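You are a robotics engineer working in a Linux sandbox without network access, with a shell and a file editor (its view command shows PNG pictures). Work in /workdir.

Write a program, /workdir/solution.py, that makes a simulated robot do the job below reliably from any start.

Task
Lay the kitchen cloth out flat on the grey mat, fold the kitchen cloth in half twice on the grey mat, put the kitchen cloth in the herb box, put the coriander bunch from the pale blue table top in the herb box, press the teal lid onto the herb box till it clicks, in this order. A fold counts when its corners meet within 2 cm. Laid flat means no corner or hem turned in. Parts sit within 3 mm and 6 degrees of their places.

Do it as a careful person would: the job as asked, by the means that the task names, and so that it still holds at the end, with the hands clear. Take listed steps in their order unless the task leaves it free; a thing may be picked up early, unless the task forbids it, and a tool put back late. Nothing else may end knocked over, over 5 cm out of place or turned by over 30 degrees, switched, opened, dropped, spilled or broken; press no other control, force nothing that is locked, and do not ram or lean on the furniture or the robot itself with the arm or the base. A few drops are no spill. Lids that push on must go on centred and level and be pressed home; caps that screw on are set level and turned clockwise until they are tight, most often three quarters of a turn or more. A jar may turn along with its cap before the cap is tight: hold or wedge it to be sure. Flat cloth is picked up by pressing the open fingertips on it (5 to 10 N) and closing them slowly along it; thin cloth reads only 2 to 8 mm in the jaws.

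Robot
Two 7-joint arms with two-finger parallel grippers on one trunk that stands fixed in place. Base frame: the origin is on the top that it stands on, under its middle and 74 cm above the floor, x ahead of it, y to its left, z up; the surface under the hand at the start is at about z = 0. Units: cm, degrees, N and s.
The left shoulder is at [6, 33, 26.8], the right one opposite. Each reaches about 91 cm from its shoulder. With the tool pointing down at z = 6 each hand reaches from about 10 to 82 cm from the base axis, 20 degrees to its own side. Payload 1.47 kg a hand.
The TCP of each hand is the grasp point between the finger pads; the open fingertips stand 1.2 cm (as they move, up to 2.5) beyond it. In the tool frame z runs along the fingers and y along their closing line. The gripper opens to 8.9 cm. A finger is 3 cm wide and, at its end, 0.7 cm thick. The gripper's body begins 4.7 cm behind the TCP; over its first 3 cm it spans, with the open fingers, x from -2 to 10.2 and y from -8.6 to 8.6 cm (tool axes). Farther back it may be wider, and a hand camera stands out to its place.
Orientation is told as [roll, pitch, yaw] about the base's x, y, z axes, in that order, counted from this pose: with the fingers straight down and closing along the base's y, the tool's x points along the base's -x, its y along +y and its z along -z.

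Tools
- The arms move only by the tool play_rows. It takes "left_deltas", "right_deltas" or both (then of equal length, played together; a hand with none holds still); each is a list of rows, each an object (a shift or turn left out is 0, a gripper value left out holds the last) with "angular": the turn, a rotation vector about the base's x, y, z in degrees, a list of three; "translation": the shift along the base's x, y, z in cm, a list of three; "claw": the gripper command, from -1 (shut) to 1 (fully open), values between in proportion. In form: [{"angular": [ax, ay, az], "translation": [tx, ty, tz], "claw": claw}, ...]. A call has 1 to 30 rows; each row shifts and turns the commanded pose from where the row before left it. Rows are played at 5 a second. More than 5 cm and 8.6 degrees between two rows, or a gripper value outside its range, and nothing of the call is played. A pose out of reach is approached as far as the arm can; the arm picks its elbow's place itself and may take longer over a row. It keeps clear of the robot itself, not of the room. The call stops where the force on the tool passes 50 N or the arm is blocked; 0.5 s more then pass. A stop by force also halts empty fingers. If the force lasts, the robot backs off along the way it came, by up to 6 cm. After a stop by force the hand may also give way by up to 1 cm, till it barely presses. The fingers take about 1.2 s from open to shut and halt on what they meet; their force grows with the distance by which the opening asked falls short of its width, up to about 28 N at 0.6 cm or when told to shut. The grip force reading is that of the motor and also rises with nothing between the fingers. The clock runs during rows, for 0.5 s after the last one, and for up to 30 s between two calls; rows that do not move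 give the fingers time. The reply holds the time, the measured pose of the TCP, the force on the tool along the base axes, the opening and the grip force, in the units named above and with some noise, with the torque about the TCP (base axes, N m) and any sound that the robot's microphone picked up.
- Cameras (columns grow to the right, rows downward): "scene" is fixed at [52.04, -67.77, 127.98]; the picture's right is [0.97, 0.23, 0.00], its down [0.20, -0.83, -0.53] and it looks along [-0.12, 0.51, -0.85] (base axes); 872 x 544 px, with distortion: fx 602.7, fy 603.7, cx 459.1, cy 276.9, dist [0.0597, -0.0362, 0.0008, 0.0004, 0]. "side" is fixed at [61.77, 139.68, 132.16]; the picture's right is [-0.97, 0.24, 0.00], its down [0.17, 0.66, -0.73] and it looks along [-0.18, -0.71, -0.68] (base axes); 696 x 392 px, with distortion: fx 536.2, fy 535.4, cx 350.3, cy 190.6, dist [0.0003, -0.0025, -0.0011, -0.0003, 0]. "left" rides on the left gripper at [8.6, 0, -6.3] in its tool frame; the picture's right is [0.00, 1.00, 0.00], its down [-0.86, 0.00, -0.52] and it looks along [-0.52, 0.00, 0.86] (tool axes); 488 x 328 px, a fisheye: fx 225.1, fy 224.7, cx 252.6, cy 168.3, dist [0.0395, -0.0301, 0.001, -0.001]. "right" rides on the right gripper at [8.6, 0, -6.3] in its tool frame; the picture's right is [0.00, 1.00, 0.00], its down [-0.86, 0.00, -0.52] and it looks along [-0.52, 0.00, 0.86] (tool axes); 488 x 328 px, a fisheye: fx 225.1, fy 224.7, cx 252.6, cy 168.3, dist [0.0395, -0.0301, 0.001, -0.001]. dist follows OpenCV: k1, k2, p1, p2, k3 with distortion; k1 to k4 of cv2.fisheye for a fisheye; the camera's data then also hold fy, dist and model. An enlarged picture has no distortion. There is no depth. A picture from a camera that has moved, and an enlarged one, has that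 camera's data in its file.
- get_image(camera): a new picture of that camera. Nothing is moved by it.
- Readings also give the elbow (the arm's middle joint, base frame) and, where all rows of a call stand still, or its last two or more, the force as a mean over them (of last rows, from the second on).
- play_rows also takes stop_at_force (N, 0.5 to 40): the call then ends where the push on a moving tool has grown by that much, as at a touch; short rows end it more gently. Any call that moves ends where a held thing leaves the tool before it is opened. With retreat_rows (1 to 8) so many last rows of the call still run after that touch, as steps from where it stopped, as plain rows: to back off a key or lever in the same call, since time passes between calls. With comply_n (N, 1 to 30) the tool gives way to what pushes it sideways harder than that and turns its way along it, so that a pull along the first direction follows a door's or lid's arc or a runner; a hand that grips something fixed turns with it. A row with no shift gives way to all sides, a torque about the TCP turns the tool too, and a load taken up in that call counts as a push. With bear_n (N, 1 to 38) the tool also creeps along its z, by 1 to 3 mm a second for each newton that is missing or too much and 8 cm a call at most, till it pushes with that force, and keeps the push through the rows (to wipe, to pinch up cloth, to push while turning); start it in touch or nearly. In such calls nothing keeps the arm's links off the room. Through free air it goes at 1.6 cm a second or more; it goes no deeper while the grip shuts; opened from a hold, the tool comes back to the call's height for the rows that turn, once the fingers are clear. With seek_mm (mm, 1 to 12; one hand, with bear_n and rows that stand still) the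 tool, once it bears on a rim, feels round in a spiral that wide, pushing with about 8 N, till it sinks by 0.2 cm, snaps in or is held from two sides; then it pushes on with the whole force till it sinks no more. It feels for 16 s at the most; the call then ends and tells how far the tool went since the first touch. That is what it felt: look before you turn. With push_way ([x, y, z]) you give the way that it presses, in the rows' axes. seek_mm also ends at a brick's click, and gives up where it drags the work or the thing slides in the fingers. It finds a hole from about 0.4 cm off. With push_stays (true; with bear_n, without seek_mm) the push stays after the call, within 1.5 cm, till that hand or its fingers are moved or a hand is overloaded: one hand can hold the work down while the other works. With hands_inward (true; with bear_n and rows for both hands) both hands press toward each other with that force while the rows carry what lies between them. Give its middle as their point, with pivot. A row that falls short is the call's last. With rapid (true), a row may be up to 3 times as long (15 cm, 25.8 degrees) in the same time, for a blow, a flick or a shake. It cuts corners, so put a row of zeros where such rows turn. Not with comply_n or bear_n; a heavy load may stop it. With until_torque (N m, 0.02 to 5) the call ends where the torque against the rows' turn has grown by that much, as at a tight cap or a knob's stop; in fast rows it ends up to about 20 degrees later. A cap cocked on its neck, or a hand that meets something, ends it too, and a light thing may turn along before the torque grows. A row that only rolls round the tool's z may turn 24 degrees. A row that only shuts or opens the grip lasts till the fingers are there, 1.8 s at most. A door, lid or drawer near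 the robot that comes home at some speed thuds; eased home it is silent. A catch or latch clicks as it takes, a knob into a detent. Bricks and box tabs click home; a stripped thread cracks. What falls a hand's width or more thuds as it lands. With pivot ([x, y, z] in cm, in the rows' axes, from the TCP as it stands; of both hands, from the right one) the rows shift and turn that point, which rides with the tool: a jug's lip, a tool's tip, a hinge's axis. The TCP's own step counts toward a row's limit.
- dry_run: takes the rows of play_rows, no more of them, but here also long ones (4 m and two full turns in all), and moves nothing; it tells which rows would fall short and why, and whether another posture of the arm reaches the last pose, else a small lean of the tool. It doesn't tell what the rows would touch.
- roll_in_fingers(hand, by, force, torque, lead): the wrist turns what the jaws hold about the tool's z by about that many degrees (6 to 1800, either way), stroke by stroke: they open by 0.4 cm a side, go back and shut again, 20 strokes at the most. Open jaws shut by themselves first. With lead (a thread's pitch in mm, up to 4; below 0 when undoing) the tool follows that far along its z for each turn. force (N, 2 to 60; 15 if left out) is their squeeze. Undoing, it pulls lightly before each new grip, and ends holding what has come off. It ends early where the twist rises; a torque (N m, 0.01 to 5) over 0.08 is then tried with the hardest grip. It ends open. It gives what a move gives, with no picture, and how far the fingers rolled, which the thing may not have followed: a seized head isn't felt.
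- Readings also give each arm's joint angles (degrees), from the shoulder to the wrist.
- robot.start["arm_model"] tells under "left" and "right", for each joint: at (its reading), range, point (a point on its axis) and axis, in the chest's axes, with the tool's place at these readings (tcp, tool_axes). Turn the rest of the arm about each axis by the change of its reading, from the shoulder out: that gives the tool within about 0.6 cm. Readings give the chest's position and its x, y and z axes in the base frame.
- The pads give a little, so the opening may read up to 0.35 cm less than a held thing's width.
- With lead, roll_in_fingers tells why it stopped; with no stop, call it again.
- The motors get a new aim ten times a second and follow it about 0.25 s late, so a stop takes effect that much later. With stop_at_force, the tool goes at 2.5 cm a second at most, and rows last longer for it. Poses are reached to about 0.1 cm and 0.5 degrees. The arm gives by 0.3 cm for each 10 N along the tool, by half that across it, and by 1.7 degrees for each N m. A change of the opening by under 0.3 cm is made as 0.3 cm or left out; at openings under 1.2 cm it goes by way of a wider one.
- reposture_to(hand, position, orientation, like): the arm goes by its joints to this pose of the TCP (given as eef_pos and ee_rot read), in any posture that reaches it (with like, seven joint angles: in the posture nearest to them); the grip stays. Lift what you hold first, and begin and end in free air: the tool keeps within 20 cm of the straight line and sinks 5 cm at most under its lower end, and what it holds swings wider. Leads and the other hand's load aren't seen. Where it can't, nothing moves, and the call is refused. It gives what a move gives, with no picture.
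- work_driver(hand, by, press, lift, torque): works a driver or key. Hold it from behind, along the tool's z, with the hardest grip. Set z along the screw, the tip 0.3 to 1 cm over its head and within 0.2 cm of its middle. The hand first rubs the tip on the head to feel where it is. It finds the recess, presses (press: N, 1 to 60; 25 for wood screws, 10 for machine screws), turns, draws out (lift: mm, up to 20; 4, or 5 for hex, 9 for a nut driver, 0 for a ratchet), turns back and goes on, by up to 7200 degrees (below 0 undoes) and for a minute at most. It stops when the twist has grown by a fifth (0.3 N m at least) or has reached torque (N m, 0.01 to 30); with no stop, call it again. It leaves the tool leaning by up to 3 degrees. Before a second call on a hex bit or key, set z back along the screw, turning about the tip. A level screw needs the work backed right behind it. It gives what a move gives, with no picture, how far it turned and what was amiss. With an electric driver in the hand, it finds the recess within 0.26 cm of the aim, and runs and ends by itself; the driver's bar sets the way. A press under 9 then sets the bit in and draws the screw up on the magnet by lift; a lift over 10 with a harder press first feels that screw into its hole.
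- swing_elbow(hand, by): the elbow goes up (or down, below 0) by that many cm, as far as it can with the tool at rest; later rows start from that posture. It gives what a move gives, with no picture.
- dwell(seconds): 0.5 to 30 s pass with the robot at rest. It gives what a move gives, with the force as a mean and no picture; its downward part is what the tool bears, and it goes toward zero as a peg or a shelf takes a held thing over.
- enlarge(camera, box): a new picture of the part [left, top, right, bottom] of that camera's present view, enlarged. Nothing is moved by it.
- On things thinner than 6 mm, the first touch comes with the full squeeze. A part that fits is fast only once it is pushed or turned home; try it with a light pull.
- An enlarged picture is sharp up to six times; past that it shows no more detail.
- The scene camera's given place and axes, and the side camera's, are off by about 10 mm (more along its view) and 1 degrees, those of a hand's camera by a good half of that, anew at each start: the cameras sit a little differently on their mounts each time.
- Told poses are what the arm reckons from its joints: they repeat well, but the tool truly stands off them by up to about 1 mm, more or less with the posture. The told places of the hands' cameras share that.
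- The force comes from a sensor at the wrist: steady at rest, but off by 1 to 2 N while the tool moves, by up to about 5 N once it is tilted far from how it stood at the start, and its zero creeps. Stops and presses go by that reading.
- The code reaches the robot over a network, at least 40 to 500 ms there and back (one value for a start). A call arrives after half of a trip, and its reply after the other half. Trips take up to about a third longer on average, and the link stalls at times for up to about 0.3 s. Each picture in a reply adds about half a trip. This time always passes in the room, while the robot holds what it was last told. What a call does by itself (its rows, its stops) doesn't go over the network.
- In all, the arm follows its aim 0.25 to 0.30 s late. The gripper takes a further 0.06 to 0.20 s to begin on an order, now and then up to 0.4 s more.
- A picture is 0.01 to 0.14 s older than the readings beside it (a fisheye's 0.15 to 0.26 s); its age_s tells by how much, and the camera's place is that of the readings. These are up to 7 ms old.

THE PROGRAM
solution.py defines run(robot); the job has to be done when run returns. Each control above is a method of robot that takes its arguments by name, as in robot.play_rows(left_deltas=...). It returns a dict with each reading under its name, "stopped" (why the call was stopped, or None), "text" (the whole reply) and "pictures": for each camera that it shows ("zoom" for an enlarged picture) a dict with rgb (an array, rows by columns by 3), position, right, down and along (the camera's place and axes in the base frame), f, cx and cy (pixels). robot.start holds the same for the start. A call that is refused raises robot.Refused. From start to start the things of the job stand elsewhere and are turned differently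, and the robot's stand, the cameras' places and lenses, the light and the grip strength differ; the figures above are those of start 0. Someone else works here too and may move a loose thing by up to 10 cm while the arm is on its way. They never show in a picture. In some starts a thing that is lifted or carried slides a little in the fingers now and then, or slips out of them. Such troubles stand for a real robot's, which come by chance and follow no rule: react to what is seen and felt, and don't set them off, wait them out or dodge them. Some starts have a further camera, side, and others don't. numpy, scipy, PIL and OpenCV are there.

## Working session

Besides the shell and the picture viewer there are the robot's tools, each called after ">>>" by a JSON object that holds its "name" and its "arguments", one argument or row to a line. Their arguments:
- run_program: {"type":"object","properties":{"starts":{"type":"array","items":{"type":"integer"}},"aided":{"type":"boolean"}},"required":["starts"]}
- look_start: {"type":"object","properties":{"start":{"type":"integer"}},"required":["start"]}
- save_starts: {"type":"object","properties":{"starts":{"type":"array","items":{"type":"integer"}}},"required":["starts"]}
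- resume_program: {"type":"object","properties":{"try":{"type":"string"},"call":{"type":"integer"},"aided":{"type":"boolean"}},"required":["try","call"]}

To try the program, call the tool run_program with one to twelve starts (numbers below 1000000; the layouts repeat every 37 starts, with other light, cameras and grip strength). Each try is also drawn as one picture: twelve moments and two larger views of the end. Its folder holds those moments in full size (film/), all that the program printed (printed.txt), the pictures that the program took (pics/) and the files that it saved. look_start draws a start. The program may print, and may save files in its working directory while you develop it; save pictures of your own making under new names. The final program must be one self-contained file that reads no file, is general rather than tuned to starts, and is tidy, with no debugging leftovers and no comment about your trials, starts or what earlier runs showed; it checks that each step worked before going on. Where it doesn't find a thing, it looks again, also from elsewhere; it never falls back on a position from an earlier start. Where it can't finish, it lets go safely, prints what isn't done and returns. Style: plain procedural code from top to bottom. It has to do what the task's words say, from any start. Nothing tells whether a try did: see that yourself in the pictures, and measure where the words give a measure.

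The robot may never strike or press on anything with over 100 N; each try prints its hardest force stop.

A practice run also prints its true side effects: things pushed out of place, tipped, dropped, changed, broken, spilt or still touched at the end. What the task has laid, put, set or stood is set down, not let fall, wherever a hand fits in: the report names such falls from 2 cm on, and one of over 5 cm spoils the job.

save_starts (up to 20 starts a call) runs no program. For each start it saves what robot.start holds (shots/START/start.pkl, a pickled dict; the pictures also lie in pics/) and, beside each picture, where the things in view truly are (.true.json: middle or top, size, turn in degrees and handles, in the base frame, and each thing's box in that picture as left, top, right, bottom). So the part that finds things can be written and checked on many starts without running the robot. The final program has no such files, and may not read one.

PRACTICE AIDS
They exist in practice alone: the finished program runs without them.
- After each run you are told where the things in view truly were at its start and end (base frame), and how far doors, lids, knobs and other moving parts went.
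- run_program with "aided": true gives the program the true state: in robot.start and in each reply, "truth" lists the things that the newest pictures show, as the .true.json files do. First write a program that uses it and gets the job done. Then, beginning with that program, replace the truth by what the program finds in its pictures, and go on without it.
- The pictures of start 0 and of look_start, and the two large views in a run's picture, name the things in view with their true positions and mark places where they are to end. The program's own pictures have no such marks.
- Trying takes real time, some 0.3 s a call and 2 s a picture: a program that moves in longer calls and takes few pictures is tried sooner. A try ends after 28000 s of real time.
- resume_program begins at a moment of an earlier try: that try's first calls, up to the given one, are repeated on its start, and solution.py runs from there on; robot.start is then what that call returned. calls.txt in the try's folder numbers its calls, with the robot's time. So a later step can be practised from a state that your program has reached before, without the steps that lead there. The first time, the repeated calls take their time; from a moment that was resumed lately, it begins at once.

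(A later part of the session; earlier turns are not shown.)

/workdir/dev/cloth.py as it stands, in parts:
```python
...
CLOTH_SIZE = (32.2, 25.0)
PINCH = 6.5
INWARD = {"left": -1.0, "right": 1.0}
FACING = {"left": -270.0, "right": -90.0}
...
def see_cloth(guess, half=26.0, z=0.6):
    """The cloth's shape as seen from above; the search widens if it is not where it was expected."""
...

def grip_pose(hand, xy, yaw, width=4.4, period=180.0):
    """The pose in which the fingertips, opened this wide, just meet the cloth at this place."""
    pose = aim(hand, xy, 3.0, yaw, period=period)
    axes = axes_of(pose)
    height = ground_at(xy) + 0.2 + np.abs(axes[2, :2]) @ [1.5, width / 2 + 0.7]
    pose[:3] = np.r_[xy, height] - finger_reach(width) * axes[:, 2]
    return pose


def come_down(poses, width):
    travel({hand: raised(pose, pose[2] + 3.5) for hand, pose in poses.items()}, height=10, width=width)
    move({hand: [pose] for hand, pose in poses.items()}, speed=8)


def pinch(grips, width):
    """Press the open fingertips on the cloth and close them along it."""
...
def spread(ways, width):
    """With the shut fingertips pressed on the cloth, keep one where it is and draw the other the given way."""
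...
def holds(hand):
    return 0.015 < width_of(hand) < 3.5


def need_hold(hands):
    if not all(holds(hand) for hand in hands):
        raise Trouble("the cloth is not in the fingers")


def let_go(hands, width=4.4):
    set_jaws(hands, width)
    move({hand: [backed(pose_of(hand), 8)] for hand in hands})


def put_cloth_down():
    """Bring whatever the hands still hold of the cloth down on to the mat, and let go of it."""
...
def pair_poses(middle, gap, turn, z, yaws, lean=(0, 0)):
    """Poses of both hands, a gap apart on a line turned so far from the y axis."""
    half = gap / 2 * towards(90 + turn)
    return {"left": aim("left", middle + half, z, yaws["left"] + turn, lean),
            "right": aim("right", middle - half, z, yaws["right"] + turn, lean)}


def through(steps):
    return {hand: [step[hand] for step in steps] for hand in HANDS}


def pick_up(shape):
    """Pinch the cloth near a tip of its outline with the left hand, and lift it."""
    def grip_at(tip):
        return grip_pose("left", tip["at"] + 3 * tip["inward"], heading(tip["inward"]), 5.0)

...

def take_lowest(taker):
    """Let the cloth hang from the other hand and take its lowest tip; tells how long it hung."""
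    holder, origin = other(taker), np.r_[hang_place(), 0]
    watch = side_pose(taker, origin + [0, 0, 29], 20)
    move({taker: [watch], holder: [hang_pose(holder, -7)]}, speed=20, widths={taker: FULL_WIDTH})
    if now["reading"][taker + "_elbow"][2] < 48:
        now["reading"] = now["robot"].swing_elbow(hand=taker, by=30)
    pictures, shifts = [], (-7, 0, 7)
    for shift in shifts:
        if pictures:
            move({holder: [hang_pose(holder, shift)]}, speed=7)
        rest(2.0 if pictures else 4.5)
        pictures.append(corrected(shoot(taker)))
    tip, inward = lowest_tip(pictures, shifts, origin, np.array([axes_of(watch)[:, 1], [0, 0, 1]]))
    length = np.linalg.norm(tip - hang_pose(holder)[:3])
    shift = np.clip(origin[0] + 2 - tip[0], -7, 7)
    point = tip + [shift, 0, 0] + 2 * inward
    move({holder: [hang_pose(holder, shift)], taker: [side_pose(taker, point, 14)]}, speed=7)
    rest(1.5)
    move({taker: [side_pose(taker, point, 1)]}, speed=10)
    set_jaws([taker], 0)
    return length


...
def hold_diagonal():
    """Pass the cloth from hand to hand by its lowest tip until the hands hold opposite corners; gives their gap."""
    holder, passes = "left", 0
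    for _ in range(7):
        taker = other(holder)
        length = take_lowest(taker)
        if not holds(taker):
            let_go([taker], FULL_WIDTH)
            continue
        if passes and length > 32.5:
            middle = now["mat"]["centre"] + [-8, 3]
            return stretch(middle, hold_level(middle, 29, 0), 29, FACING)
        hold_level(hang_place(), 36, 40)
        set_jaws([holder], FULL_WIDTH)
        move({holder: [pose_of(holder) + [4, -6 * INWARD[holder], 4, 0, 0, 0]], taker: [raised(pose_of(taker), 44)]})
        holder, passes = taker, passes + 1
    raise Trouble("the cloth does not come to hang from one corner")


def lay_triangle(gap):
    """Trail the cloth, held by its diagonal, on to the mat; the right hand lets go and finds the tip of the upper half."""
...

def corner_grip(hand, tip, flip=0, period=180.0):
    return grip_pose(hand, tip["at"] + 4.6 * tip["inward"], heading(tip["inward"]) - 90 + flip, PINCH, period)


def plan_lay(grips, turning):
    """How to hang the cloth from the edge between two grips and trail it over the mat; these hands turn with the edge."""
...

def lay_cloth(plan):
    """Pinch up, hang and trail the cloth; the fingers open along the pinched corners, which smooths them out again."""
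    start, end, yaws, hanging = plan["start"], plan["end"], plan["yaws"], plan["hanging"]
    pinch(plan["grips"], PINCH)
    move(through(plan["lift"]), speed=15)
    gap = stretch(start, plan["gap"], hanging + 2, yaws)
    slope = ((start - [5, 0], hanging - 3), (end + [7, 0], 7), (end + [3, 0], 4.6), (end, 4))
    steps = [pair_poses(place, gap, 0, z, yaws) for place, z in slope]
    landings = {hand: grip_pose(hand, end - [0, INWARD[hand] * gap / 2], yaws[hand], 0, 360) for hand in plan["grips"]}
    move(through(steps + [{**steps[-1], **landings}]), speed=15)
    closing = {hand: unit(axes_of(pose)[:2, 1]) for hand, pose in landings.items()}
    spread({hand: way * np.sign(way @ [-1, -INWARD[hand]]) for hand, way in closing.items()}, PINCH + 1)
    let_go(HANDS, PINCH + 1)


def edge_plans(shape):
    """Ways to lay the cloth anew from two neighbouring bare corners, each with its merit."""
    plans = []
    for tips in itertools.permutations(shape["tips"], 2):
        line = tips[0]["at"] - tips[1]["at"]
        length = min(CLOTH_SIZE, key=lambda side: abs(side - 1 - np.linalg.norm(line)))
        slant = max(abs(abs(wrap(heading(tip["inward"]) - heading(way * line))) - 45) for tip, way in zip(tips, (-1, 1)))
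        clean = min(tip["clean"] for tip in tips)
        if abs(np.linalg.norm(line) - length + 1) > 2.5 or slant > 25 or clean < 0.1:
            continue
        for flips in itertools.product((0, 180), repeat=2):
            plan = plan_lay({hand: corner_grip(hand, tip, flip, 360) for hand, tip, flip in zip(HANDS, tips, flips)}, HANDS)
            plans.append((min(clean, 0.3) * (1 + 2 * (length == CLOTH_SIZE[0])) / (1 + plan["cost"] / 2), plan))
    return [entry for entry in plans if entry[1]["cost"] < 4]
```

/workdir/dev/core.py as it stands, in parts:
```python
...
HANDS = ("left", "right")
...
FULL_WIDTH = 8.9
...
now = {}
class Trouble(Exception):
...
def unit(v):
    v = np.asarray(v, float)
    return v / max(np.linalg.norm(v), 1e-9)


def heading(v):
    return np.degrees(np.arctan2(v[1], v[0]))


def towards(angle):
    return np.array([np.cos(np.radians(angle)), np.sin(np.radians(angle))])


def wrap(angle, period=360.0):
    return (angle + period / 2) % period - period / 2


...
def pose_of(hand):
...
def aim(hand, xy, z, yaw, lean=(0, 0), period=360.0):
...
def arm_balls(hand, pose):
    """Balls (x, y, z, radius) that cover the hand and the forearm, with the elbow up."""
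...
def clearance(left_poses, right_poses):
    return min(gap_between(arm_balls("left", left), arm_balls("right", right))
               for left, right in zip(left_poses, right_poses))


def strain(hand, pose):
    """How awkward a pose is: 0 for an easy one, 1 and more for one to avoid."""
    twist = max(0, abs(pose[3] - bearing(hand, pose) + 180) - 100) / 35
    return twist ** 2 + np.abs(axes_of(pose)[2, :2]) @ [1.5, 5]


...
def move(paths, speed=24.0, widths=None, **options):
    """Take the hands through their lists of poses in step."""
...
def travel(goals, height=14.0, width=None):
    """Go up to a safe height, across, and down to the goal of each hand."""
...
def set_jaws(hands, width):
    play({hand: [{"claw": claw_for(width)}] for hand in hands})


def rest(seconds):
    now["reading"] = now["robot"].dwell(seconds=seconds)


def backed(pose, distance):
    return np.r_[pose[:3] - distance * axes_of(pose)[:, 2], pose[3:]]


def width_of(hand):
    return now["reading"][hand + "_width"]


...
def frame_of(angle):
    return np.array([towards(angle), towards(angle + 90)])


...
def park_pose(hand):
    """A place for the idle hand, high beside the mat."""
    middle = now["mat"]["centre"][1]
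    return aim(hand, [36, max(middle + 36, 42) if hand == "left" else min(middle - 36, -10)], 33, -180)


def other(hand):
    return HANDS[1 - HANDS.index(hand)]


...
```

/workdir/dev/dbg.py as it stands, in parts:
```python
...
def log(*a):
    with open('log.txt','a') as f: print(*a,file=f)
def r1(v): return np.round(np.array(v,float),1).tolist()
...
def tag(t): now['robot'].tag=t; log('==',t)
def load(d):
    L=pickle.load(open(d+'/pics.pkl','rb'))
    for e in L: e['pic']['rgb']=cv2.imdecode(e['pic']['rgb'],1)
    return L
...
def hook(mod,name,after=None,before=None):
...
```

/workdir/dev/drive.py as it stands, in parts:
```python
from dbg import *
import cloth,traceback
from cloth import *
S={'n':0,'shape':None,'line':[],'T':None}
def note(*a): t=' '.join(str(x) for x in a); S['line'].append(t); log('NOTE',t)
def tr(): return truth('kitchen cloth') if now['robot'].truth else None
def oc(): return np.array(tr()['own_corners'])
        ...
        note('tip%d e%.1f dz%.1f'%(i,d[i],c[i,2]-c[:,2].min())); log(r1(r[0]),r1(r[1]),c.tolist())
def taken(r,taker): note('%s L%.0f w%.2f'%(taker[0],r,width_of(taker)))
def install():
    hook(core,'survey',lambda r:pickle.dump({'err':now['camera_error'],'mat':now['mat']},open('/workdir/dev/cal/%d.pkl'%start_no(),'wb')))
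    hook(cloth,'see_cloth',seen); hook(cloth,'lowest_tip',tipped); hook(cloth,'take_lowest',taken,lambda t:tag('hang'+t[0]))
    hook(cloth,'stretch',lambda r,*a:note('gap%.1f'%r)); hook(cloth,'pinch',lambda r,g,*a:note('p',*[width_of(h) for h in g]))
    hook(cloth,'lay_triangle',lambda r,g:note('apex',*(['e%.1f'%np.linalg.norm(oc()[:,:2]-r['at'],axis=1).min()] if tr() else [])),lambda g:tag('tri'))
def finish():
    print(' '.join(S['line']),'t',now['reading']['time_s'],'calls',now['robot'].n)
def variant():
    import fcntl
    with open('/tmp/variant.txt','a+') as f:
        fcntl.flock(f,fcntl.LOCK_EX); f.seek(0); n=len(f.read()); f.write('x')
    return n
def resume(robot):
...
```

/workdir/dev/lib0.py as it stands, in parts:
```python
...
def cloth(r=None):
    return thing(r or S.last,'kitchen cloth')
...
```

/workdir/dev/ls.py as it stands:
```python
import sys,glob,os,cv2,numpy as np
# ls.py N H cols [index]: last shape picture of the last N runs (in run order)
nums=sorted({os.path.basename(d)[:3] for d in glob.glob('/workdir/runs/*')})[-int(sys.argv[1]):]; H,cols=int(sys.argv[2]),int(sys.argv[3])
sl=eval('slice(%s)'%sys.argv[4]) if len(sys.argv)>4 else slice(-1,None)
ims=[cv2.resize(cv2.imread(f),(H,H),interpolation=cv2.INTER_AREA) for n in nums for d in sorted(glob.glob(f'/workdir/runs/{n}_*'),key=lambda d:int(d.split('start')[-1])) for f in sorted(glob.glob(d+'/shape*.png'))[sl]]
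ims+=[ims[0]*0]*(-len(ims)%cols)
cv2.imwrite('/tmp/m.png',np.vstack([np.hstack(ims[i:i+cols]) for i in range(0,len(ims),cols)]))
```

```bash
cd /workdir/dev; python3 ls.py 2 380 3 "0,3"
```

```text
(no output)
```

View /tmp/m.png

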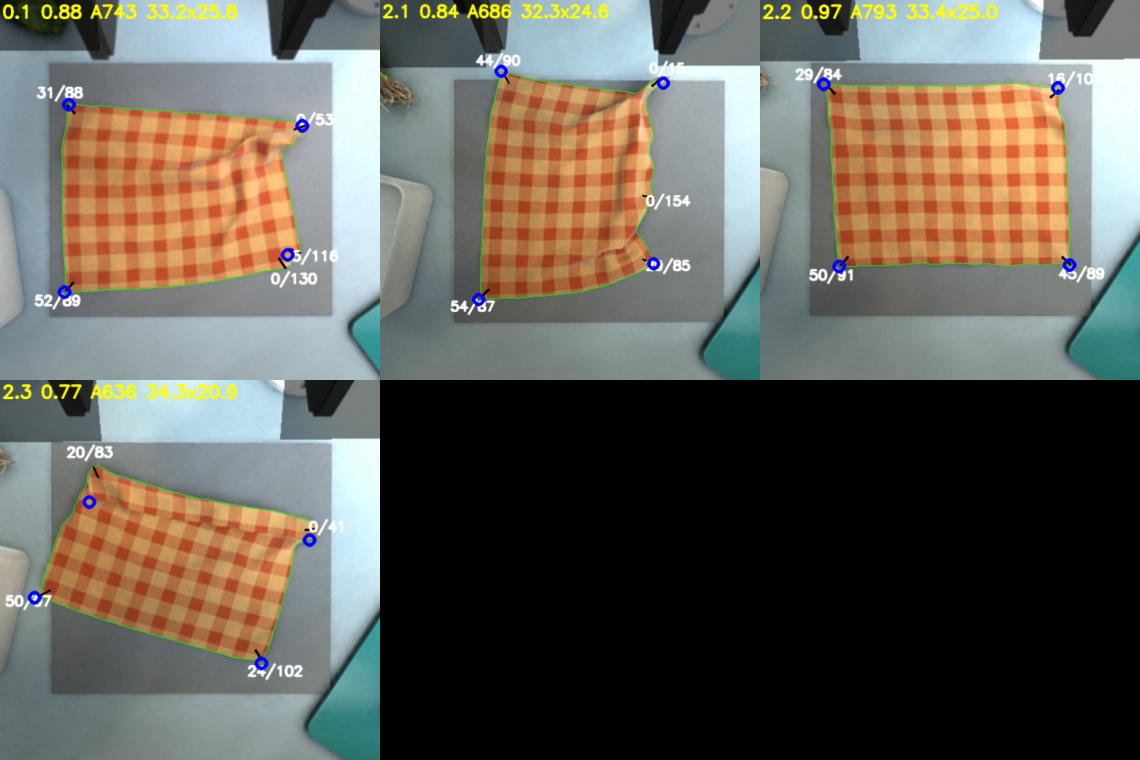

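```bash
cd /workdir/dev; cat > feas.py <<'E'
from drive import *
st=pickle.load(open('/workdir/shots/0/start.pkl','rb')); now.update(reading=st,model=st['arm_model'])
for m in ([36.4,-2],[36.4,8],[31.4,13],[36.4,18],[36.4,28],[36.4,38]):
    m=np.array(m); now['mat']={'centre':m,'angle':90,'size':np.array([39,35.])}; out=[]
    for size in ((25,32.2),(32.2,25)):
        sg=np.array([[-1,1],[-1,-1],[1,-1],[1,1]]); tips=[{'at':m+s*np.array(size)/2,'inward':-unit(s)} for s in sg]
        for i,name in ((0,'near'),(1,'right'),(3,'left')):
            res=[]
            for flips in itertools.product((0,180),repeat=2):
                g={h:corner_grip(h,t,f,360) for h,t,f in zip(HANDS,(tips[i],tips[(i+1)%4]),flips)}
                p=plan_lay(g,HANDS); paths=through([g,*p['lift'],pair_poses(p['end'],p['gap'],0,3,p['yaws'])])
                res.append((round(p['cost'],1),round(clearance(*paths.values()),1),int(max(np.abs(np.diff(q,axis=0)[:,3]).max() for q in paths.values()))))
            out.append('%s%d %s'%(name,size[0],str([float(x) for x in min(res,key=lambda r:(r[0],r[2]>120,-r[1]))][:2])))
    print(m,' '.join(out))
E
python3 feas.py
```

```text
[36.4 -2. ] near25 [0.0, 12.0] right25 [inf, -2.4] left25 [inf, -1.5] near32 [0.0, 4.8] right32 [0.6, 2.4] left32 [0.6, 3.2]
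[36.4  8. ] near25 [0.0, 12.0] right25 [inf, -0.1] left25 [inf, -3.9] near32 [0.2, 4.7] right32 [0.6, 4.5] left32 [inf, 1.1]
[31.4 13. ] near25 [2.0, 10.8] right25 [inf, 1.2] left25 [inf, -4.8] near32 [2.2, 2.3] right32 [1.3, 6.4] left32 [inf, 0.6]
[36.4 18. ] near25 [0.9, 11.2] right25 [inf, 1.2] left25 [inf, -6.0] near32 [1.7, 4.3] right32 [1.3, 6.3] left32 [inf, -0.7]
[36.4 28. ] near25 [0.4, 11.1] right25 [2.0, 2.1] left25 [inf, -1.7] near32 [1.4, 4.9] right32 [2.2, 6.1] left32 [inf, -1.3]
[36.4 38. ] near25 [0.0, 8.0] right25 [3.4, 1.5] left25 [3.4, 2.5] near32 [0.2, 2.1] right32 [4.2, 3.6] left32 [3.2, 2.7]
```

```bash
cd /workdir/dev; python3 show.py 060 tri 3 400; head -c 0 /dev/null
```

```text
(no output)
```

View /tmp/m.png

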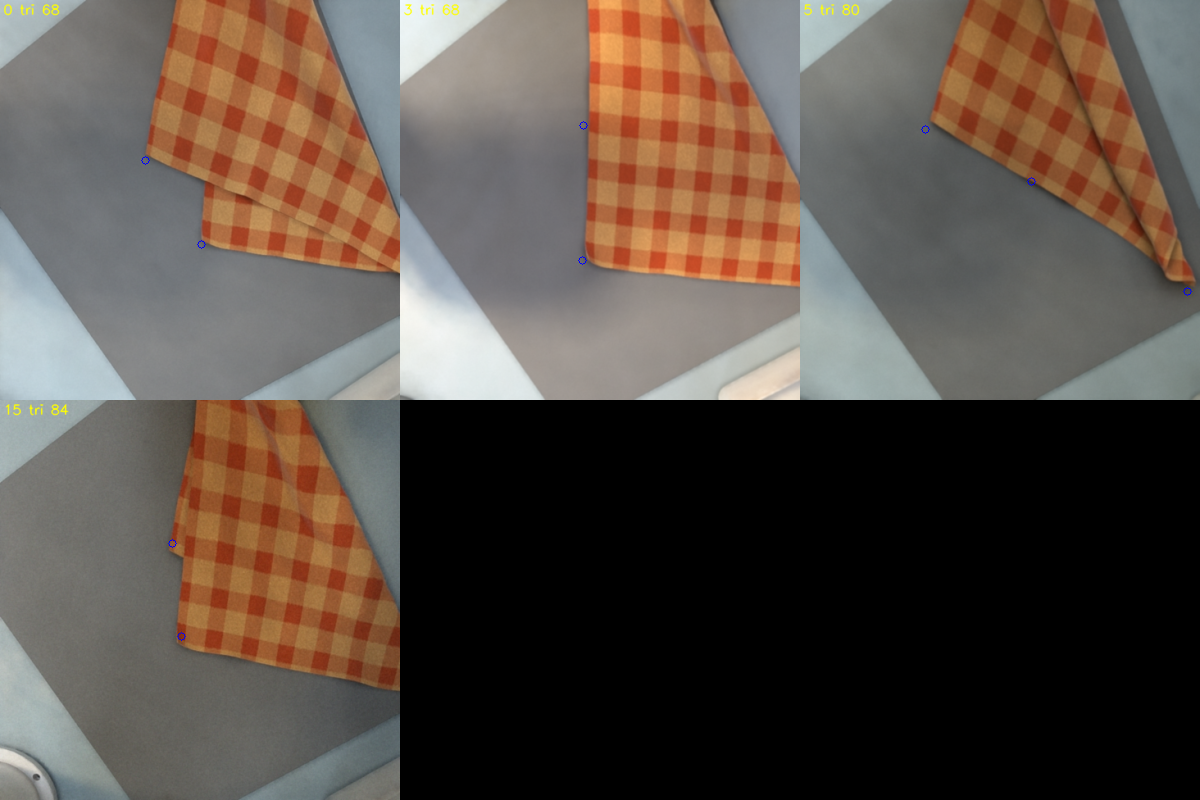

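```bash
cd /workdir/dev; cat > feas.py <<'E'
from drive import *
st=pickle.load(open('/workdir/shots/0/start.pkl','rb')); now.update(reading=st,model=st['arm_model'])
for m in ([36.4,-2],[36.4,8],[31.4,13],[36.4,18],[36.4,28],[36.4,38]):
    m=np.array(m); now['mat']={'centre':m,'angle':90,'size':np.array([39,35.])}; out=[]
    for size,rot in (((25,32.2),0),((25,32.2),-15),((25,32.2),-30),((32.2,25),0),((32.2,25),-15)):
        sg=np.array([[-1,1],[-1,-1],[1,-1],[1,1]]); F=frame_of(rot); tips=[{'at':m+(s*np.array(size)/2)@F,'inward':-unit(s)@F} for s in sg]
        for i,name in ((1,'right'),):
            res=[]
            for flips in itertools.product((0,180),repeat=2):
                g={h:corner_grip(h,t,f,360) for h,t,f in zip(HANDS,(tips[i],tips[(i+1)%4]),flips)}
                p=plan_lay(g,HANDS); paths=through([g,*p['lift'],pair_poses(p['end'],p['gap'],0,3,p['yaws'])])
                cl=[clearance([l],[r]) for l,r in zip(*paths.values())]; k=np.argmin(cl)
                A,B=arm_balls('left',paths['left'][k]),arm_balls('right',paths['right'][k]); D=np.linalg.norm(A[:,None,:3]-B[None,:,:3],axis=2)-A[:,3:]-B[:,3]
                res.append((round(p['cost'],1),round(min(cl),1),int(max(np.abs(np.diff(q,axis=0)[:,3]).max() for q in paths.values())),'k%d %d-%d'%(k,*np.unravel_index(D.argmin(),D.shape))))
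            r=min(res,key=lambda r:(r[0],r[2]>120,-r[1])); out.append('%d/%d: %s %s %s |'%(size[0],rot,r[0],r[1],r[3]))
    print(m,' '.join(out))
E
python3 feas.py
```

```text
[36.4 -2. ] 25/0: inf -2.4 k1 6-8 | 25/-15: inf 0.6 k1 6-7 | 25/-30: 0.4 2.6 k1 6-7 | 32/0: 0.6 2.4 k1 6-8 | 32/-15: 0.5 5.5 k1 6-8 |
[36.4  8. ] 25/0: inf -0.1 k1 6-8 | 25/-15: 0.5 2.1 k1 6-7 | 25/-30: 0.4 4.3 k1 6-7 | 32/0: 0.6 4.5 k1 6-8 | 32/-15: 0.5 8.1 k1 6-8 |
[31.4 13. ] 25/0: inf 1.2 k1 6-7 | 25/-15: 1.3 2.5 k6 6-6 | 25/-30: 1.2 2.5 k6 6-6 | 32/0: 1.3 6.4 k1 6-8 | 32/-15: 1.2 9.7 k1 6-7 |
[36.4 18. ] 25/0: inf 1.2 k1 6-7 | 25/-15: 1.2 3.3 k1 6-7 | 25/-30: 1.1 3.8 k6 3-4 | 32/0: 1.3 6.3 k1 6-8 | 32/-15: 1.2 9.7 k1 6-7 |
[36.4 28. ] 25/0: 2.0 2.1 k1 6-7 | 25/-15: 2.0 4.0 k6 3-4 | 25/-30: 2.6 2.9 k0 6-6 | 32/0: 2.2 6.1 k0 6-8 | 32/-15: 2.7 6.0 k0 6-7 |
[36.4 38. ] 25/0: 3.4 1.5 k0 6-7 | 25/-15: inf 0.9 k0 6-7 | 25/-30: inf 0.5 k0 6-6 | 32/0: 4.2 3.6 k0 6-7 | 32/-15: 3.1 5.9 k0 6-6 |
```

```bash
cd /workdir/dev; cat exp.py; grep -n "enlarge" ../runs/079_start2/calls.txt | tail -4
```

```text
from dbg import *
from cloth import *
def oc(): return np.array(truth('kitchen cloth')['own_corners'])
STILL={'translation':[0,0,0]}
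def widths(hs): return [now['reading'][h+'_width'] for h in hs]
def pinch(g,width,force=6.5):
    if len(g)==2 and gap_between(*[arm_balls(h,g[h]) for h in HANDS])<0: raise Trouble('close')
    move({h:[np.r_[pose_of(h)[:2],max(12,pose_of(h)[2]),pose_of(h)[3:]],np.r_[p[:2],10,p[3:]],p] for h,p in g.items()},widths={h:width for h in g})
    play({h:[STILL]*3+[{'claw':claw_for(w),'translation':[0,0,0.001]} for w in np.linspace(width,0,5)[1:]]+[STILL] for h in g},bear_n=force)
    return widths(g)
def report(name,*a):
    T=truth('kitchen cloth'); print(name,*a,T['lies_open'],T['top_z'],oc().tolist())
def look(name,xy=(40,18),half=20):
    L,R=pose_of('left'),pose_of('right')
    move({'left':[aim('left',L[:2],max(12,L[2]),L[3]),view_pose('left',xy,38)],'right':[aim('right',R[:2],max(12,R[2]),R[3]),aim('right',[38,-10],22,-180)]})
    tag(name); shoot('left',xy,half); report(name)
def variant():
    import fcntl
    with open('/tmp/variant.txt','a+') as f:
        fcntl.flock(f,fcntl.LOCK_EX); f.seek(0); n=len(f.read()); f.write('x')
    return n
def gaps():
    c=oc(); return [round(float(np.linalg.norm(c[i]-c[j])),1) for i,j in((0,1),(3,2),(0,3),(1,2))]
def scoop(edge,inw,deep,width,force=6.5,z=3.1,yaws=None):
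    g={h:aim(h,edge[h]+(deep-width/2)*inw[h],z,heading(inw[h])+90,period=180) for h in edge}
    if yaws: g={h:aim(h,g[h][:2],z,yaws[h],period=360) for h in g}
    if len(g)==2 and gap_between(*[arm_balls(h,g[h]) for h in HANDS])<0: raise Trouble('close')
    move({h:[np.r_[pose_of(h)[:2],max(12,pose_of(h)[2]),pose_of(h)[3:]],np.r_[p[:2],10,p[3:]],p] for h,p in g.items()},widths={h:width for h in g})
    rows={h:[STILL]*3+[{'claw':claw_for(w),'translation':[*(inw[h]*width/8),0]} for w in np.linspace(width,0,5)[1:]]+[STILL] for h in g}
    play(rows,bear_n=force)
    w=widths(g); log('scoop',w,oc().tolist())
    if min(w)<0.12: print('missed',w); raise Trouble('missed')
    return w
def side(name):
    tag(name); now['robot'].enlarge(camera='scene',box=[290,130,610,370])
def close(name,hs=HANDS):
    tag(name)
    for h in hs: now['robot'].enlarge(camera=h,box=[192,170,312,290])
def goto(g,width=None,z=12):
    move({h:[np.r_[pose_of(h)[:2],max(z,pose_of(h)[2]),pose_of(h)[3:]],np.r_[p[:2],z,p[3:]],p] for h,p in g.items()},widths=None if width is None else {h:width for h in g})
def hold(h,xy,yaw=-180,force=10):
    goto({h:aim(h,xy,3.3,yaw)},0); play({h:[STILL]*3},bear_n=force,push_stays=True)
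def wipe(h,a,b,force,z=3.2):
    a,b=np.array(a,float),np.array(b,float)
    goto({h:aim(h,a,z,heading(b-a)+90,period=180)},0); n=int(np.linalg.norm(b-a)/1.2)+1
    play({h:[STILL]*3+[{'translation':[*((b-a)/n),0]}]*n},bear_n=force)
def pinch2(g,width,force=10,shift=None):
    if len(g)==2 and gap_between(*[arm_balls(h,g[h]) for h in HANDS])<0: raise Trouble('close')
    goto(g,width); play({h:[STILL]*2 for h in g},bear_n=force)
    play({h:[{'claw':claw_for(w),'translation':[*(shift[h]/5),0] if shift else [0,0,0.001]} for w in np.linspace(width,0,6)[1:]]+[STILL] for h in g},bear_n=force)
    w=widths(g); log('pinch',w,oc().tolist())
    if min(w)<0.15: print('missed',w); raise Trouble('missed')
    return w
def lowview(name,xy,yaw,h='right',d=16):
    p=aim(h,np.array(xy)+d*towards(yaw),9,yaw,-50*towards(yaw)); goto({h:p},8.9,16); tag(name); shoot(h,xy,9,1)
def spread():
    c=oc(); return round(max(np.linalg.norm(a-b) for a in c for b in c),1),round(max(np.linalg.norm((a-b)[:2]) for a in c for b in c),1)
def look(name,xy=(40,18),half=20):
    L,R=pose_of('left'),pose_of('right')
    move({'left':[np.r_[L[:2],max(14,L[2]),L[3:]],aim('left',L[:2]+[0,3],24,L[3])],'right':[np.r_[R[:2],max(14,R[2]),R[3:]],aim('right',[36,-20],30,-180)]})
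    move({'left':[view_pose('left',xy,38)]})
    tag(name); shoot('left',xy,half); report(name)
def spread():
    c=oc(); return '%.1f %.1f'%(max(np.linalg.norm(a-b) for a in c for b in c),max(np.linalg.norm((a-b)[:2]) for a in c for b in c))
94:94 168.5 s enlarge
97:97 170.5 s enlarge
111:111 206.8 s enlarge
125:125 239.5 s enlarge
```

```bash
cd /workdir/dev; python3 - <<'E'
s=open('/workdir/dev/cloth.py').read()
s=s.replace('''def grip_pose(hand, xy, yaw, width=4.4, period=180.0):
    """The pose in which the fingertips, opened this wide, just meet the cloth at this place."""
    pose = aim(hand, xy, 3.0, yaw, period=period)''','''def grip_pose(hand, xy, yaw, width, period=180.0, lean=(0, 0)):
    """The pose in which the fingertips, opened this wide, just meet the cloth at this place."""
    pose = aim(hand, xy, 3.0, yaw, lean, period)''')
s=s.replace('''heading(tip["inward"]), 5.0)''','''heading(tip["inward"]), 5.0)''')
a=s.index('def corner_grip('); b=s.index('def lay_cloth(')
s=s[:a]+'''def corner_grip(hand, tip, flip=0, lean=0, period=180.0):
    yaw = heading(tip["inward"]) - 90 + flip
    return grip_pose(hand, tip["at"] + 4.6 * tip["inward"], yaw, PINCH, period, lean * towards(yaw))


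def plan_lay(grips, pinching):
    """How to hang the cloth from the edge between two grips and trail it over the mat; some of them are yet to be made."""
    middle, line = now["mat"]["centre"], grips["left"][:2] - grips["right"][:2]
    centre, gap, turn = grips["right"][:2] + line / 2, np.linalg.norm(line) - 1.5, wrap(heading(line) - 90)
    hanging = CLOTH_SIZE[1] if gap > 25.5 - 2.5 * len(pinching) else CLOTH_SIZE[0]
    start, end = middle + [22, 0], middle + [4.5 - hanging / 2, 0]
    yaws = {hand: grips[hand][3] - turn * (hand in pinching) for hand in HANDS}
    lift = [{hand: aim(hand, centre + share * (start - centre) - INWARD[hand] * gap / 2 * towards(90 + turn * (1 - share)),
                       z, yaws[hand] + (1 - share) * (grips[hand][3] - yaws[hand]), (1 - share) * grips[hand][4:])
             for hand in HANDS}
            for share, z in ((0.05, 10), (0.3, 18), (0.5, hanging - 2), (0.75, hanging + 1), (1, hanging + 2))]
    paths = through([grips, *lift, pair_poses(end, gap, 0, 3, yaws)])
    cost = abs(turn) / 150 + sum(strain(hand, path[0]) + 0.5 * strain(hand, path[-1]) for hand, path in paths.items())
    jump = max(np.abs(np.diff(path, axis=0)[:, 3]).max() for path in paths.values())
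    if jump > 120 or clearance(*paths.values()) < 1:
        cost = np.inf
    return {"grips": {hand: grips[hand] for hand in pinching}, "lift": lift, "yaws": yaws, "start": start, "end": end,
            "gap": gap, "hanging": hanging, "cost": cost}


'''+s[b:]
a=s.index('def edge_plans(')
s=s[:a]+'''def best_edge(shape):
    """The best plan to lay the cloth anew, with the same face up, from two neighbouring bare corners; None if there is none."""
    best, most = None, 0.0
    for tips in itertools.permutations(shape["tips"], 2):
        line = tips[0]["at"] - tips[1]["at"]
        length = min(CLOTH_SIZE, key=lambda side: abs(side - 1 - np.linalg.norm(line)))
        slant = max(abs(wrap(heading(tip["inward"]) - heading(line) + angle)) for tip, angle in zip(tips, (135, 45)))
        clean = min(0.3, *(tip["clean"] for tip in tips))
        if abs(np.linalg.norm(line) - length + 1) > 2.5 or slant > 25 or clean < 0.08:
            continue
        for flips in itertools.product((0, 180), repeat=2):
            for leans in ((0, 0), (13, 0), (-13, 0), (0, 13), (0, -13)):
                plan = plan_lay({hand: corner_grip(hand, *grip, 360) for hand, *grip in zip(HANDS, tips, flips, leans)}, HANDS)
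                merit = clean * (1 + 2 * (length == CLOTH_SIZE[0])) / (1 + plan["cost"] / 2)
                if plan["cost"] < 5 and merit > most:
                    best, most = plan, merit
    return best


def lies_open(shape):
    """Whether the cloth lies spread out on the mat, with its long side along y."""
    box, mat = shape["box"], now["mat"]
    inside = np.abs((box["corners"] - mat["centre"]) @ frame_of(mat["angle"]).T) < mat["size"] / 2 + 0.3
    return (np.all(np.abs(box["size"] - CLOTH_SIZE) < 1.1) and shape["area"] > 0.93 * np.prod(CLOTH_SIZE)
            and inside.all() and abs(wrap(box["angle"] - 90, 180)) < 15)


def press_out(shape):
    """Smooth the corner that falls shortest of its place."""
    box = shape["box"]
    corner = box["corners"][box["gaps"].argmax()]
    way = unit(np.sign((corner - box["centre"]) @ frame_of(box["angle"]).T) @ frame_of(box["angle"]))
    grips = {hand: grip_pose(hand, corner - 6 * way, heading(way) - 90, 0) for hand in HANDS}
    hand = min(HANDS, key=lambda hand: strain(hand, grips[hand]))
    travel({other(hand): park_pose(other(hand))})
    come_down({hand: grips[hand]}, 0)
    spread({hand: way}, 6.5)
    let_go([hand], 6.5)


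def flatten(guess):
    """Work the cloth out until it lies flat on the mat; gives its shape."""
    lays = presses = 0
    for _ in range(14):
        shape = see_cloth(guess)
        guess, gap = now["mat"]["centre"], shape["box"]["gaps"].max()
        if lies_open(shape) and gap < (1.6 if presses >= 2 else 1.2):
            return shape
        try:
            if lies_open(shape) and gap < 3 and presses < 3:
                presses += 1
                press_out(shape)
                continue
            plan = best_edge(shape) if lays < 4 else None
            lays, presses = lays + 1 if plan else 0, 0
            if not plan:
                pick_up(shape)
                tip = lay_triangle(hold_diagonal())
                plan = plan_lay({"left": pose_of("left"), "right": corner_grip("right", tip)}, ["right"])
            lay_cloth(plan)
        except Trouble:
            put_cloth_down()
    raise Trouble("the cloth does not come to lie flat")
'''
s=s.replace("def take_lowest(taker):","def take_lowest(taker, depth):").replace("[shift, 0, 0] + 2 * inward","[shift, 0, 0] + depth * inward")
s=s.replace('''    holder, passes = "left", 0
    for _ in range(7):
        taker = other(holder)
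        length = take_lowest(taker)
        if not holds(taker):
            let_go([taker], FULL_WIDTH)
            continue
''','''    holder, passes, depth = "left", 0, 1.8
    for _ in range(8):
        taker = other(holder)
        length = take_lowest(taker, depth)
        need_hold([holder])
        if not holds(taker) or passes and width_of(taker) > 0.6 and depth == 1.8:
            depth = 0.9 if holds(taker) else 2.3
            let_go([taker], FULL_WIDTH)
            continue
''').replace("holder, passes = taker, passes + 1","holder, passes, depth = taker, passes + 1, 1.8")
s=s.replace('''    """Let the cloth hang from the other hand and take its lowest tip; tells how long it hung."""''','''    """Let the cloth hang from the other hand and take its lowest tip this deep; tells how long it hung."""''')
open('/workdir/dev/cloth.py','w').write(s)
s=open('/workdir/dev/drive.py').read()
s=s.replace("def taken(r,taker):","def taken(r,taker,d):").replace("lambda t:tag('hang'+t[0])","lambda t,d:tag('hang'+t[0])")
s=s.replace("def install():\n","""def install():
    hook(cloth,'put_cloth_down',None,lambda:note('TROUBLE(%s)'%str(sys.exc_info()[1])[:60])); hook(cloth,'press_out',None,lambda s:note('press%.1f'%s['box']['gaps'].max()))
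    hook(cloth,'lay_cloth',None,lambda p:note('lay%d c%.1f'%(p['hanging'],p['cost'])))
""").replace("import cloth,traceback","import cloth,traceback,sys")
open('/workdir/dev/drive.py','w').write(s)
E
cat > /workdir/solution.py <<'E'
import sys; sys.path.insert(0,'/workdir/dev')
from drive import *
def run(robot):
    m=resume(robot); v=variant(); s,lean,width,push=[(1,35,4.4,0),(1,35,6.5,0),(1,0,6.5,5),(1,18,5.5,3)][v%4]; note(s,lean,width,push)
    b=cloth.see_cloth(m)['box']; c0=oc(); turn=wrap(b['angle']-90,180); gap=b['size'][0]-3.2
    g={h:grip_pose(h,b['centre']-INWARD[h]*gap/2*towards(90+turn),FACING[h]+turn,width,360) for h in HANDS}
    cloth.pinch(g,width); log(oc().tolist())
    x0=m+[-10*s,0]
    st=[pair_poses(b['centre']*.7+x0*.3,gap-.5,turn*.7,11,FACING),pair_poses(x0,gap-.5,0,17,FACING)]
    move(through(st),speed=14); rest(1); a=oc(); note('hang',r1(a[:,2]))
    st=[pair_poses(x0+[d*s,0],gap-.5,0,z,FACING,(-s*lean*k,0)) for d,z,k in ((6,13.5,0),(13,7,.45),(18,3.3-.3*lean/35,1))]
    move(through(st),speed=14); 
    set_jaws(HANDS,1.5 if not push else 2.5)
    if push: move({h:[pose_of(h)+[s*push,0,0,0,0,0]] for h in HANDS},speed=8)
    move({h:[backed(pose_of(h),8)] for h in HANDS})
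    cloth.see_cloth(m); c=oc(); o=np.argsort(c0[:,0]*s); top,bot=o[:2],o[2:]
    note([r1(c[i]-c[min(bot,key=lambda j:abs(c[j,1]-c[i,1]))]) for i in top],tr()['top_z'],r1(S['shape']['box']['size']),r1(S['shape']['box']['centre']-m)); finish()
E
rm -f /tmp/variant.txt; python3 feas.py 2>&1 | tail -1
```

```text
[36.4 38. ] 25/0: inf -5.8 k4 6-3 | 25/-15: inf -4.6 k1 6-7 | 25/-30: 3.2 1.1 k1 6-8 | 32/0: inf -5.1 k4 7-0 | 32/-15: inf -2.0 k1 6-7 |
```

>>> {"name": "resume_program", "arguments": {
  "try": "079_start2",
  "call": 111,
  "aided": true
}}

```text
start 2: the program ran to its end; ended at 236 s after 16 calls; force stops 0; side effects: none; picture: runs/080_start2/film.png
truly, at the start (base frame, cm): kitchen cloth middle [22.8, 50.1, 2.0], its own corners [[19.9, 41.9, 0.1], [29.1, 44.3, 0.1], [22.7, 57.7, 2.6], [11.8, 46.4, 0.1]], 27% lying open; grey mat top [36.4, 18.0, 0.3], turned -90.0 degrees; herb box top [40.3, -17.1, 0.4], turned -103.0 degrees; coriander bunch middle [16.9, -13.6, 1.7], turned 44.0 degrees; herb box middle [40.3, -17.1, 3.5], turned -103.0 degrees; herb box lid middle [54.2, 47.3, 1.8], turned 146.0 degrees
truly, at the end (base frame, cm): kitchen cloth middle [37.6, 17.6, 0.6], its own corners [[32.0, 0.8, 0.6], [32.2, 1.9, 0.4], [31.8, 34.2, 0.8], [32.3, 33.0, 1.3]], 51% lying open; grey mat top [36.4, 18.0, 0.3], turned -90.0 degrees; herb box top [40.3, -17.1, 0.4], turned -103.0 degrees; coriander bunch middle [16.9, -13.6, 1.7], turned 44.0 degrees; herb box middle [40.3, -17.1, 3.5], turned -103.0 degrees; herb box lid middle [54.2, 47.3, 1.8], turned 146.0 degrees; rack post middle [34.4, -35.0, 10.1], turned -90.0 degrees; rack post middle [40.4, -35.0, 10.1], turned -90.0 degrees; rack post middle [28.4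, -35.0, 10.1], turned -90.0 degrees; rack post middle [22.4, -35.0, 10.1], turned -90.0 degrees; post holder middle [31.4, -35.0, 1.8], turned -90.0 degrees; yellow basket middle [33.4, -49.5, 3.1], turned 0.0 degrees
1 35 4.4 0 [0.97] p 0.24 0.24 hang [2.9, 2.8, 3.0, 3.7] [0.51] [[-0.2, -1.1, 0.2], [0.5, -1.2, 0.5]] 1.4 [32.6, 12.8] [1.4, -0.2] t 235.9 calls 14
```

>>> {"name": "resume_program", "arguments": {
  "try": "079_start2",
  "call": 111,
  "aided": true
}}

```text
start 2: the program ran to its end; ended at 241 s after 16 calls; force stops 0; side effects: none; picture: runs/081_start2/film.png
truly, at the start (base frame, cm): kitchen cloth middle [22.8, 50.1, 2.0], its own corners [[19.9, 41.9, 0.1], [29.1, 44.3, 0.1], [22.7, 57.7, 2.6], [11.8, 46.4, 0.1]], 27% lying open; grey mat top [36.4, 18.0, 0.3], turned -90.0 degrees; herb box top [40.3, -17.1, 0.4], turned -103.0 degrees; coriander bunch middle [16.9, -13.6, 1.7], turned 44.0 degrees; herb box middle [40.3, -17.1, 3.5], turned -103.0 degrees; herb box lid middle [54.2, 47.3, 1.8], turned 146.0 degrees
truly, at the end (base frame, cm): kitchen cloth middle [42.6, 15.8, 0.7], its own corners [[40.3, -1.9, 0.4], [43.3, -0.7, 0.5], [33.0, 30.1, 0.7], [33.6, 29.6, 1.2]], 50% lying open; grey mat top [36.4, 18.0, 0.3], turned -90.0 degrees; herb box top [40.3, -17.1, 0.4], turned -103.0 degrees; coriander bunch middle [16.9, -13.6, 1.7], turned 44.0 degrees; herb box middle [40.3, -17.1, 3.5], turned -103.0 degrees; herb box lid middle [54.2, 47.3, 1.8], turned 146.0 degrees; rack post middle [34.4, -35.0, 10.1], turned -90.0 degrees; rack post middle [40.4, -35.0, 10.1], turned -90.0 degrees; rack post middle [28.4, -35.0, 10.1], turned -90.0 degrees; rack post middle [22.4, -35.0, 10.1], turned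 -90.0 degrees; post holder middle [31.4, -35.0, 1.8], turned -90.0 degrees; yellow basket middle [33.4, -49.5, 3.1], turned 0.0 degrees
1 35 6.5 0 [0.97] p 0.35 1.2 hang [2.6, 4.5, 4.6, 5.3] [0.5] [[-3.0, -1.2, -0.1], [0.6, -0.5, 0.5]] 2.9 [32.4, 12.9] [5.7, -2.2] t 240.9 calls 14
```

>>> {"name": "resume_program", "arguments": {
  "try": "079_start2",
  "call": 111,
  "aided": true
}}

```text
start 2: the program ran to its end; ended at 239 s after 17 calls; force stops 0; side effects: none; picture: runs/082_start2/film.png
truly, at the start (base frame, cm): kitchen cloth middle [22.8, 50.1, 2.0], its own corners [[19.9, 41.9, 0.1], [29.1, 44.3, 0.1], [22.7, 57.7, 2.6], [11.8, 46.4, 0.1]], 27% lying open; grey mat top [36.4, 18.0, 0.3], turned -90.0 degrees; herb box top [40.3, -17.1, 0.4], turned -103.0 degrees; coriander bunch middle [16.9, -13.6, 1.7], turned 44.0 degrees; herb box middle [40.3, -17.1, 3.5], turned -103.0 degrees; herb box lid middle [54.2, 47.3, 1.8], turned 146.0 degrees
truly, at the end (base frame, cm): kitchen cloth middle [40.7, 17.9, 0.7], its own corners [[35.0, 1.2, 0.7], [35.6, 2.2, 0.5], [35.3, 34.5, 0.6], [35.9, 33.7, 1.2]], 48% lying open; grey mat top [36.4, 18.0, 0.3], turned -90.0 degrees; herb box top [40.3, -17.1, 0.4], turned -103.0 degrees; coriander bunch middle [16.9, -13.6, 1.7], turned 44.0 degrees; herb box middle [40.3, -17.1, 3.5], turned -103.0 degrees; herb box lid middle [54.2, 47.3, 1.8], turned 146.0 degrees; rack post middle [34.4, -35.0, 10.1], turned -90.0 degrees; rack post middle [40.4, -35.0, 10.1], turned -90.0 degrees; rack post middle [28.4, -35.0, 10.1], turned -90.0 degrees; rack post middle [22.4, -35.0, 10.1], turned -90.0 degrees; post holder middle [31.4, -35.0, 1.8], turned -90.0 degrees; yellow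 basket middle [33.4, -49.5, 3.1], turned 0.0 degrees
1 0 6.5 5 [0.97] p 0.4 1.15 hang [2.6, 4.5, 4.6, 5.4] [0.48] [[-0.6, -1.0, 0.2], [0.6, -0.8, 0.6]] 3.1 [32.3, 12.4] [4.1, 0.2] t 238.4 calls 15
```

>>> {"name": "resume_program", "arguments": {
  "try": "079_start2",
  "call": 111,
  "aided": true
}}

```text
start 2: the program ran to its end; ended at 239 s after 17 calls; force stops 0; side effects: none; picture: runs/083_start2/film.png
truly, at the start (base frame, cm): kitchen cloth middle [22.8, 50.1, 2.0], its own corners [[19.9, 41.9, 0.1], [29.1, 44.3, 0.1], [22.7, 57.7, 2.6], [11.8, 46.4, 0.1]], 27% lying open; grey mat top [36.4, 18.0, 0.3], turned -90.0 degrees; herb box top [40.3, -17.1, 0.4], turned -103.0 degrees; coriander bunch middle [16.9, -13.6, 1.7], turned 44.0 degrees; herb box middle [40.3, -17.1, 3.5], turned -103.0 degrees; herb box lid middle [54.2, 47.3, 1.8], turned 146.0 degrees
truly, at the end (base frame, cm): kitchen cloth middle [39.7, 17.8, 0.8], its own corners [[33.7, 1.3, 0.8], [34.4, 2.1, 0.5], [34.6, 34.3, 1.0], [36.4, 33.6, 0.8]], 48% lying open; grey mat top [36.4, 18.0, 0.3], turned -90.0 degrees; herb box top [40.3, -17.1, 0.4], turned -103.0 degrees; coriander bunch middle [16.9, -13.6, 1.7], turned 44.0 degrees; herb box middle [40.3, -17.1, 3.5], turned -103.0 degrees; herb box lid middle [54.2, 47.3, 1.8], turned 146.0 degrees; rack post middle [34.4, -35.0, 10.1], turned -90.0 degrees; rack post middle [40.4, -35.0, 10.1], turned -90.0 degrees; rack post middle [28.4, -35.0, 10.1], turned -90.0 degrees; rack post middle [22.4, -35.0, 10.1], turned -90.0 degrees; post holder middle [31.4, -35.0, 1.8], turned -90.0 degrees; yellow basket middle [33.4, -49.5, 3.1], turned 0.0 degrees
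1 18 5.5 3 [0.97] p 0.29 1.2 hang [2.6, 4.2, 4.8, 7.8] [0.48] [[-0.7, -0.8, 0.3], [1.8, -0.7, -0.2]] 3.8 [32.6, 12.6] [3.1, -0.2] t 238.6 calls 15
```

```bash
cd /workdir/dev; python3 ls.py 4 400 4
```

```text
(no output)
```

View /tmp/m.png

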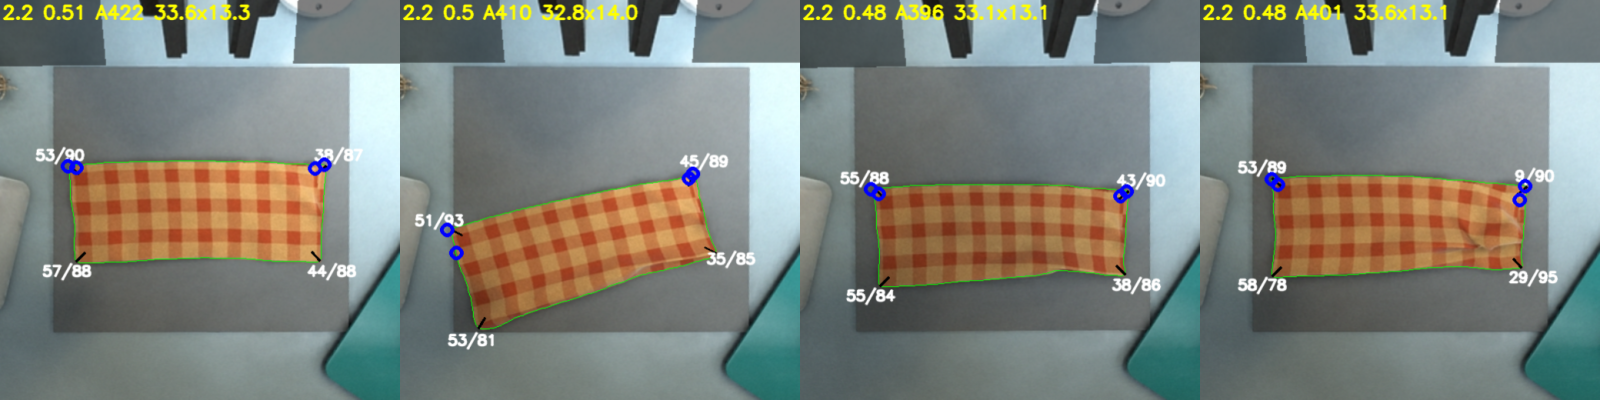

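```bash
cd /workdir/runs/080_start2; grep -A2 -E "^[0-9]+ " log.txt | grep -E "cloth|^[0-9]+ " | cut -c1-150 | sed -n 3,30p; grep SEEN log.txt | cut -c1-120; grep -E "^     [lr] " log.txt | cut -c1-90 | sed -n 3,16p
```

```text
2 play_rows w3 t209.3 
3 enlarge w5 left 
4 play_rows w9 t213.6 
5 play_rows w13 t215.4 
6 play_rows w16 t216.5 bear_n=10
7 play_rows w30 t220.1 bear_n=10
8 play_rows w40 t222.8 
9 dwell w45 t224.4 seconds=1
     cloth [[25.2, 0.7, 2.9], [26.6, 2.1, 2.8], [26.3, 34.1, 3.0], [25.3, 32.8, 3.7]] 0.12 top15.8
10 play_rows w58 t227.8 
11 play_rows w61 t229.1 
12 play_rows w67 t230.9 
13 play_rows w73 t235.9 
14 enlarge w75 left 
SEEN 1 area 793 [32.2, 24.6] gaps [1.3, 0.2, 0.9, 0.3] bulge 1.1 [34.4, 18.3] 90.9 (0.97, 2.0, [[21.9, 0.7, 0.4], [46.9,
SEEN 2 area 423 [32.6, 12.8] gaps [0.4, 0.3, 0.3, 0.4] bulge 0.5 [37.8, 17.8] 90.2 (0.51, 1.4, [[32.0, 0.8, 0.6], [32.2,
     l n14 [34.2, 32.9, 6.0] [0, 0, 91] F[0.1, 0.0, 0.4] w4.4 q[-51, -27, 59, 164, 40, 38,
     r n14 [34.6, 3.9, 6.0] [0, 0, -89] F[-0.4, -0.7, -0.3] w4.4 q[59, 15, -7, 129, 3, 37,
     l n3 [34.3, 32.8, 2.8] [0, 0, 91] F[-0.8, 1.1, 9.5] w4.45 q[-58, -16, 67, 165, 36, 26
     r n3 [34.7, 3.8, 2.8] [0, 0, -89] F[-0.6, -1.1, 4.4] w4.4 q[58, 19, -6, 130, 4, 31, -
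     l n2 [34.3, 32.8, 2.8] [0, 0, 91] F[-1.3, 0.9, 11.0] w4.45 q[-58, -16, 67, 165, 36, 2
     r n2 [34.8, 3.9, 2.8] [0, 0, -89] F[-1.4, -3.1, 10.3] w4.45 q[58, 20, -6, 129, 4, 31,
     l n6 [34.2, 32.8, 3.0] [0, 0, 91] F[0.4, 0.7, 2.9] w0.24 q[-56, -17, 66, 165, 37, 26,
     r n6 [34.7, 4.0, 2.9] [0, 0, -89] F[-2.5, -1.1, 8.2] w0.24 q[58, 19, -6, 130, 4, 31, 
     l n6 [26.4, 32.2, 16.8] [0, 0, 90] F[0.2, 0.0, 0.0] w0.24 q[-34, -66, 33, 167, 31, 78
     r n6 [26.4, 3.5, 16.5] [0, 0, -90] F[-0.2, -0.5, -0.6] w0.24 q[64, -5, -3, 134, 0, 52
     l n9 [44.3, 32.3, 3.0] [35, 0, 90] F[0.7, 1.6, 1.1] w0.24 q[-44, 42, 50, 111, -27, 79
     r n9 [44.4, 3.8, 3.0] [-35, 0, -90] F[-0.5, -0.9, -0.4] w0.24 q[38, 50, -3, 78, 22, 8
     l n1 [44.3, 32.3, 3.0] [35, 0, 90] F[-0.2, 1.6, 2.6] w1.44 q[-44, 42, 50, 111, -27, 7
     r n1 [44.4, 3.8, 3.0] [-35, 0, -90] F[-1.3, -0.5, 1.1] w1.52 q[38, 50, -3, 78, 22, 83
```

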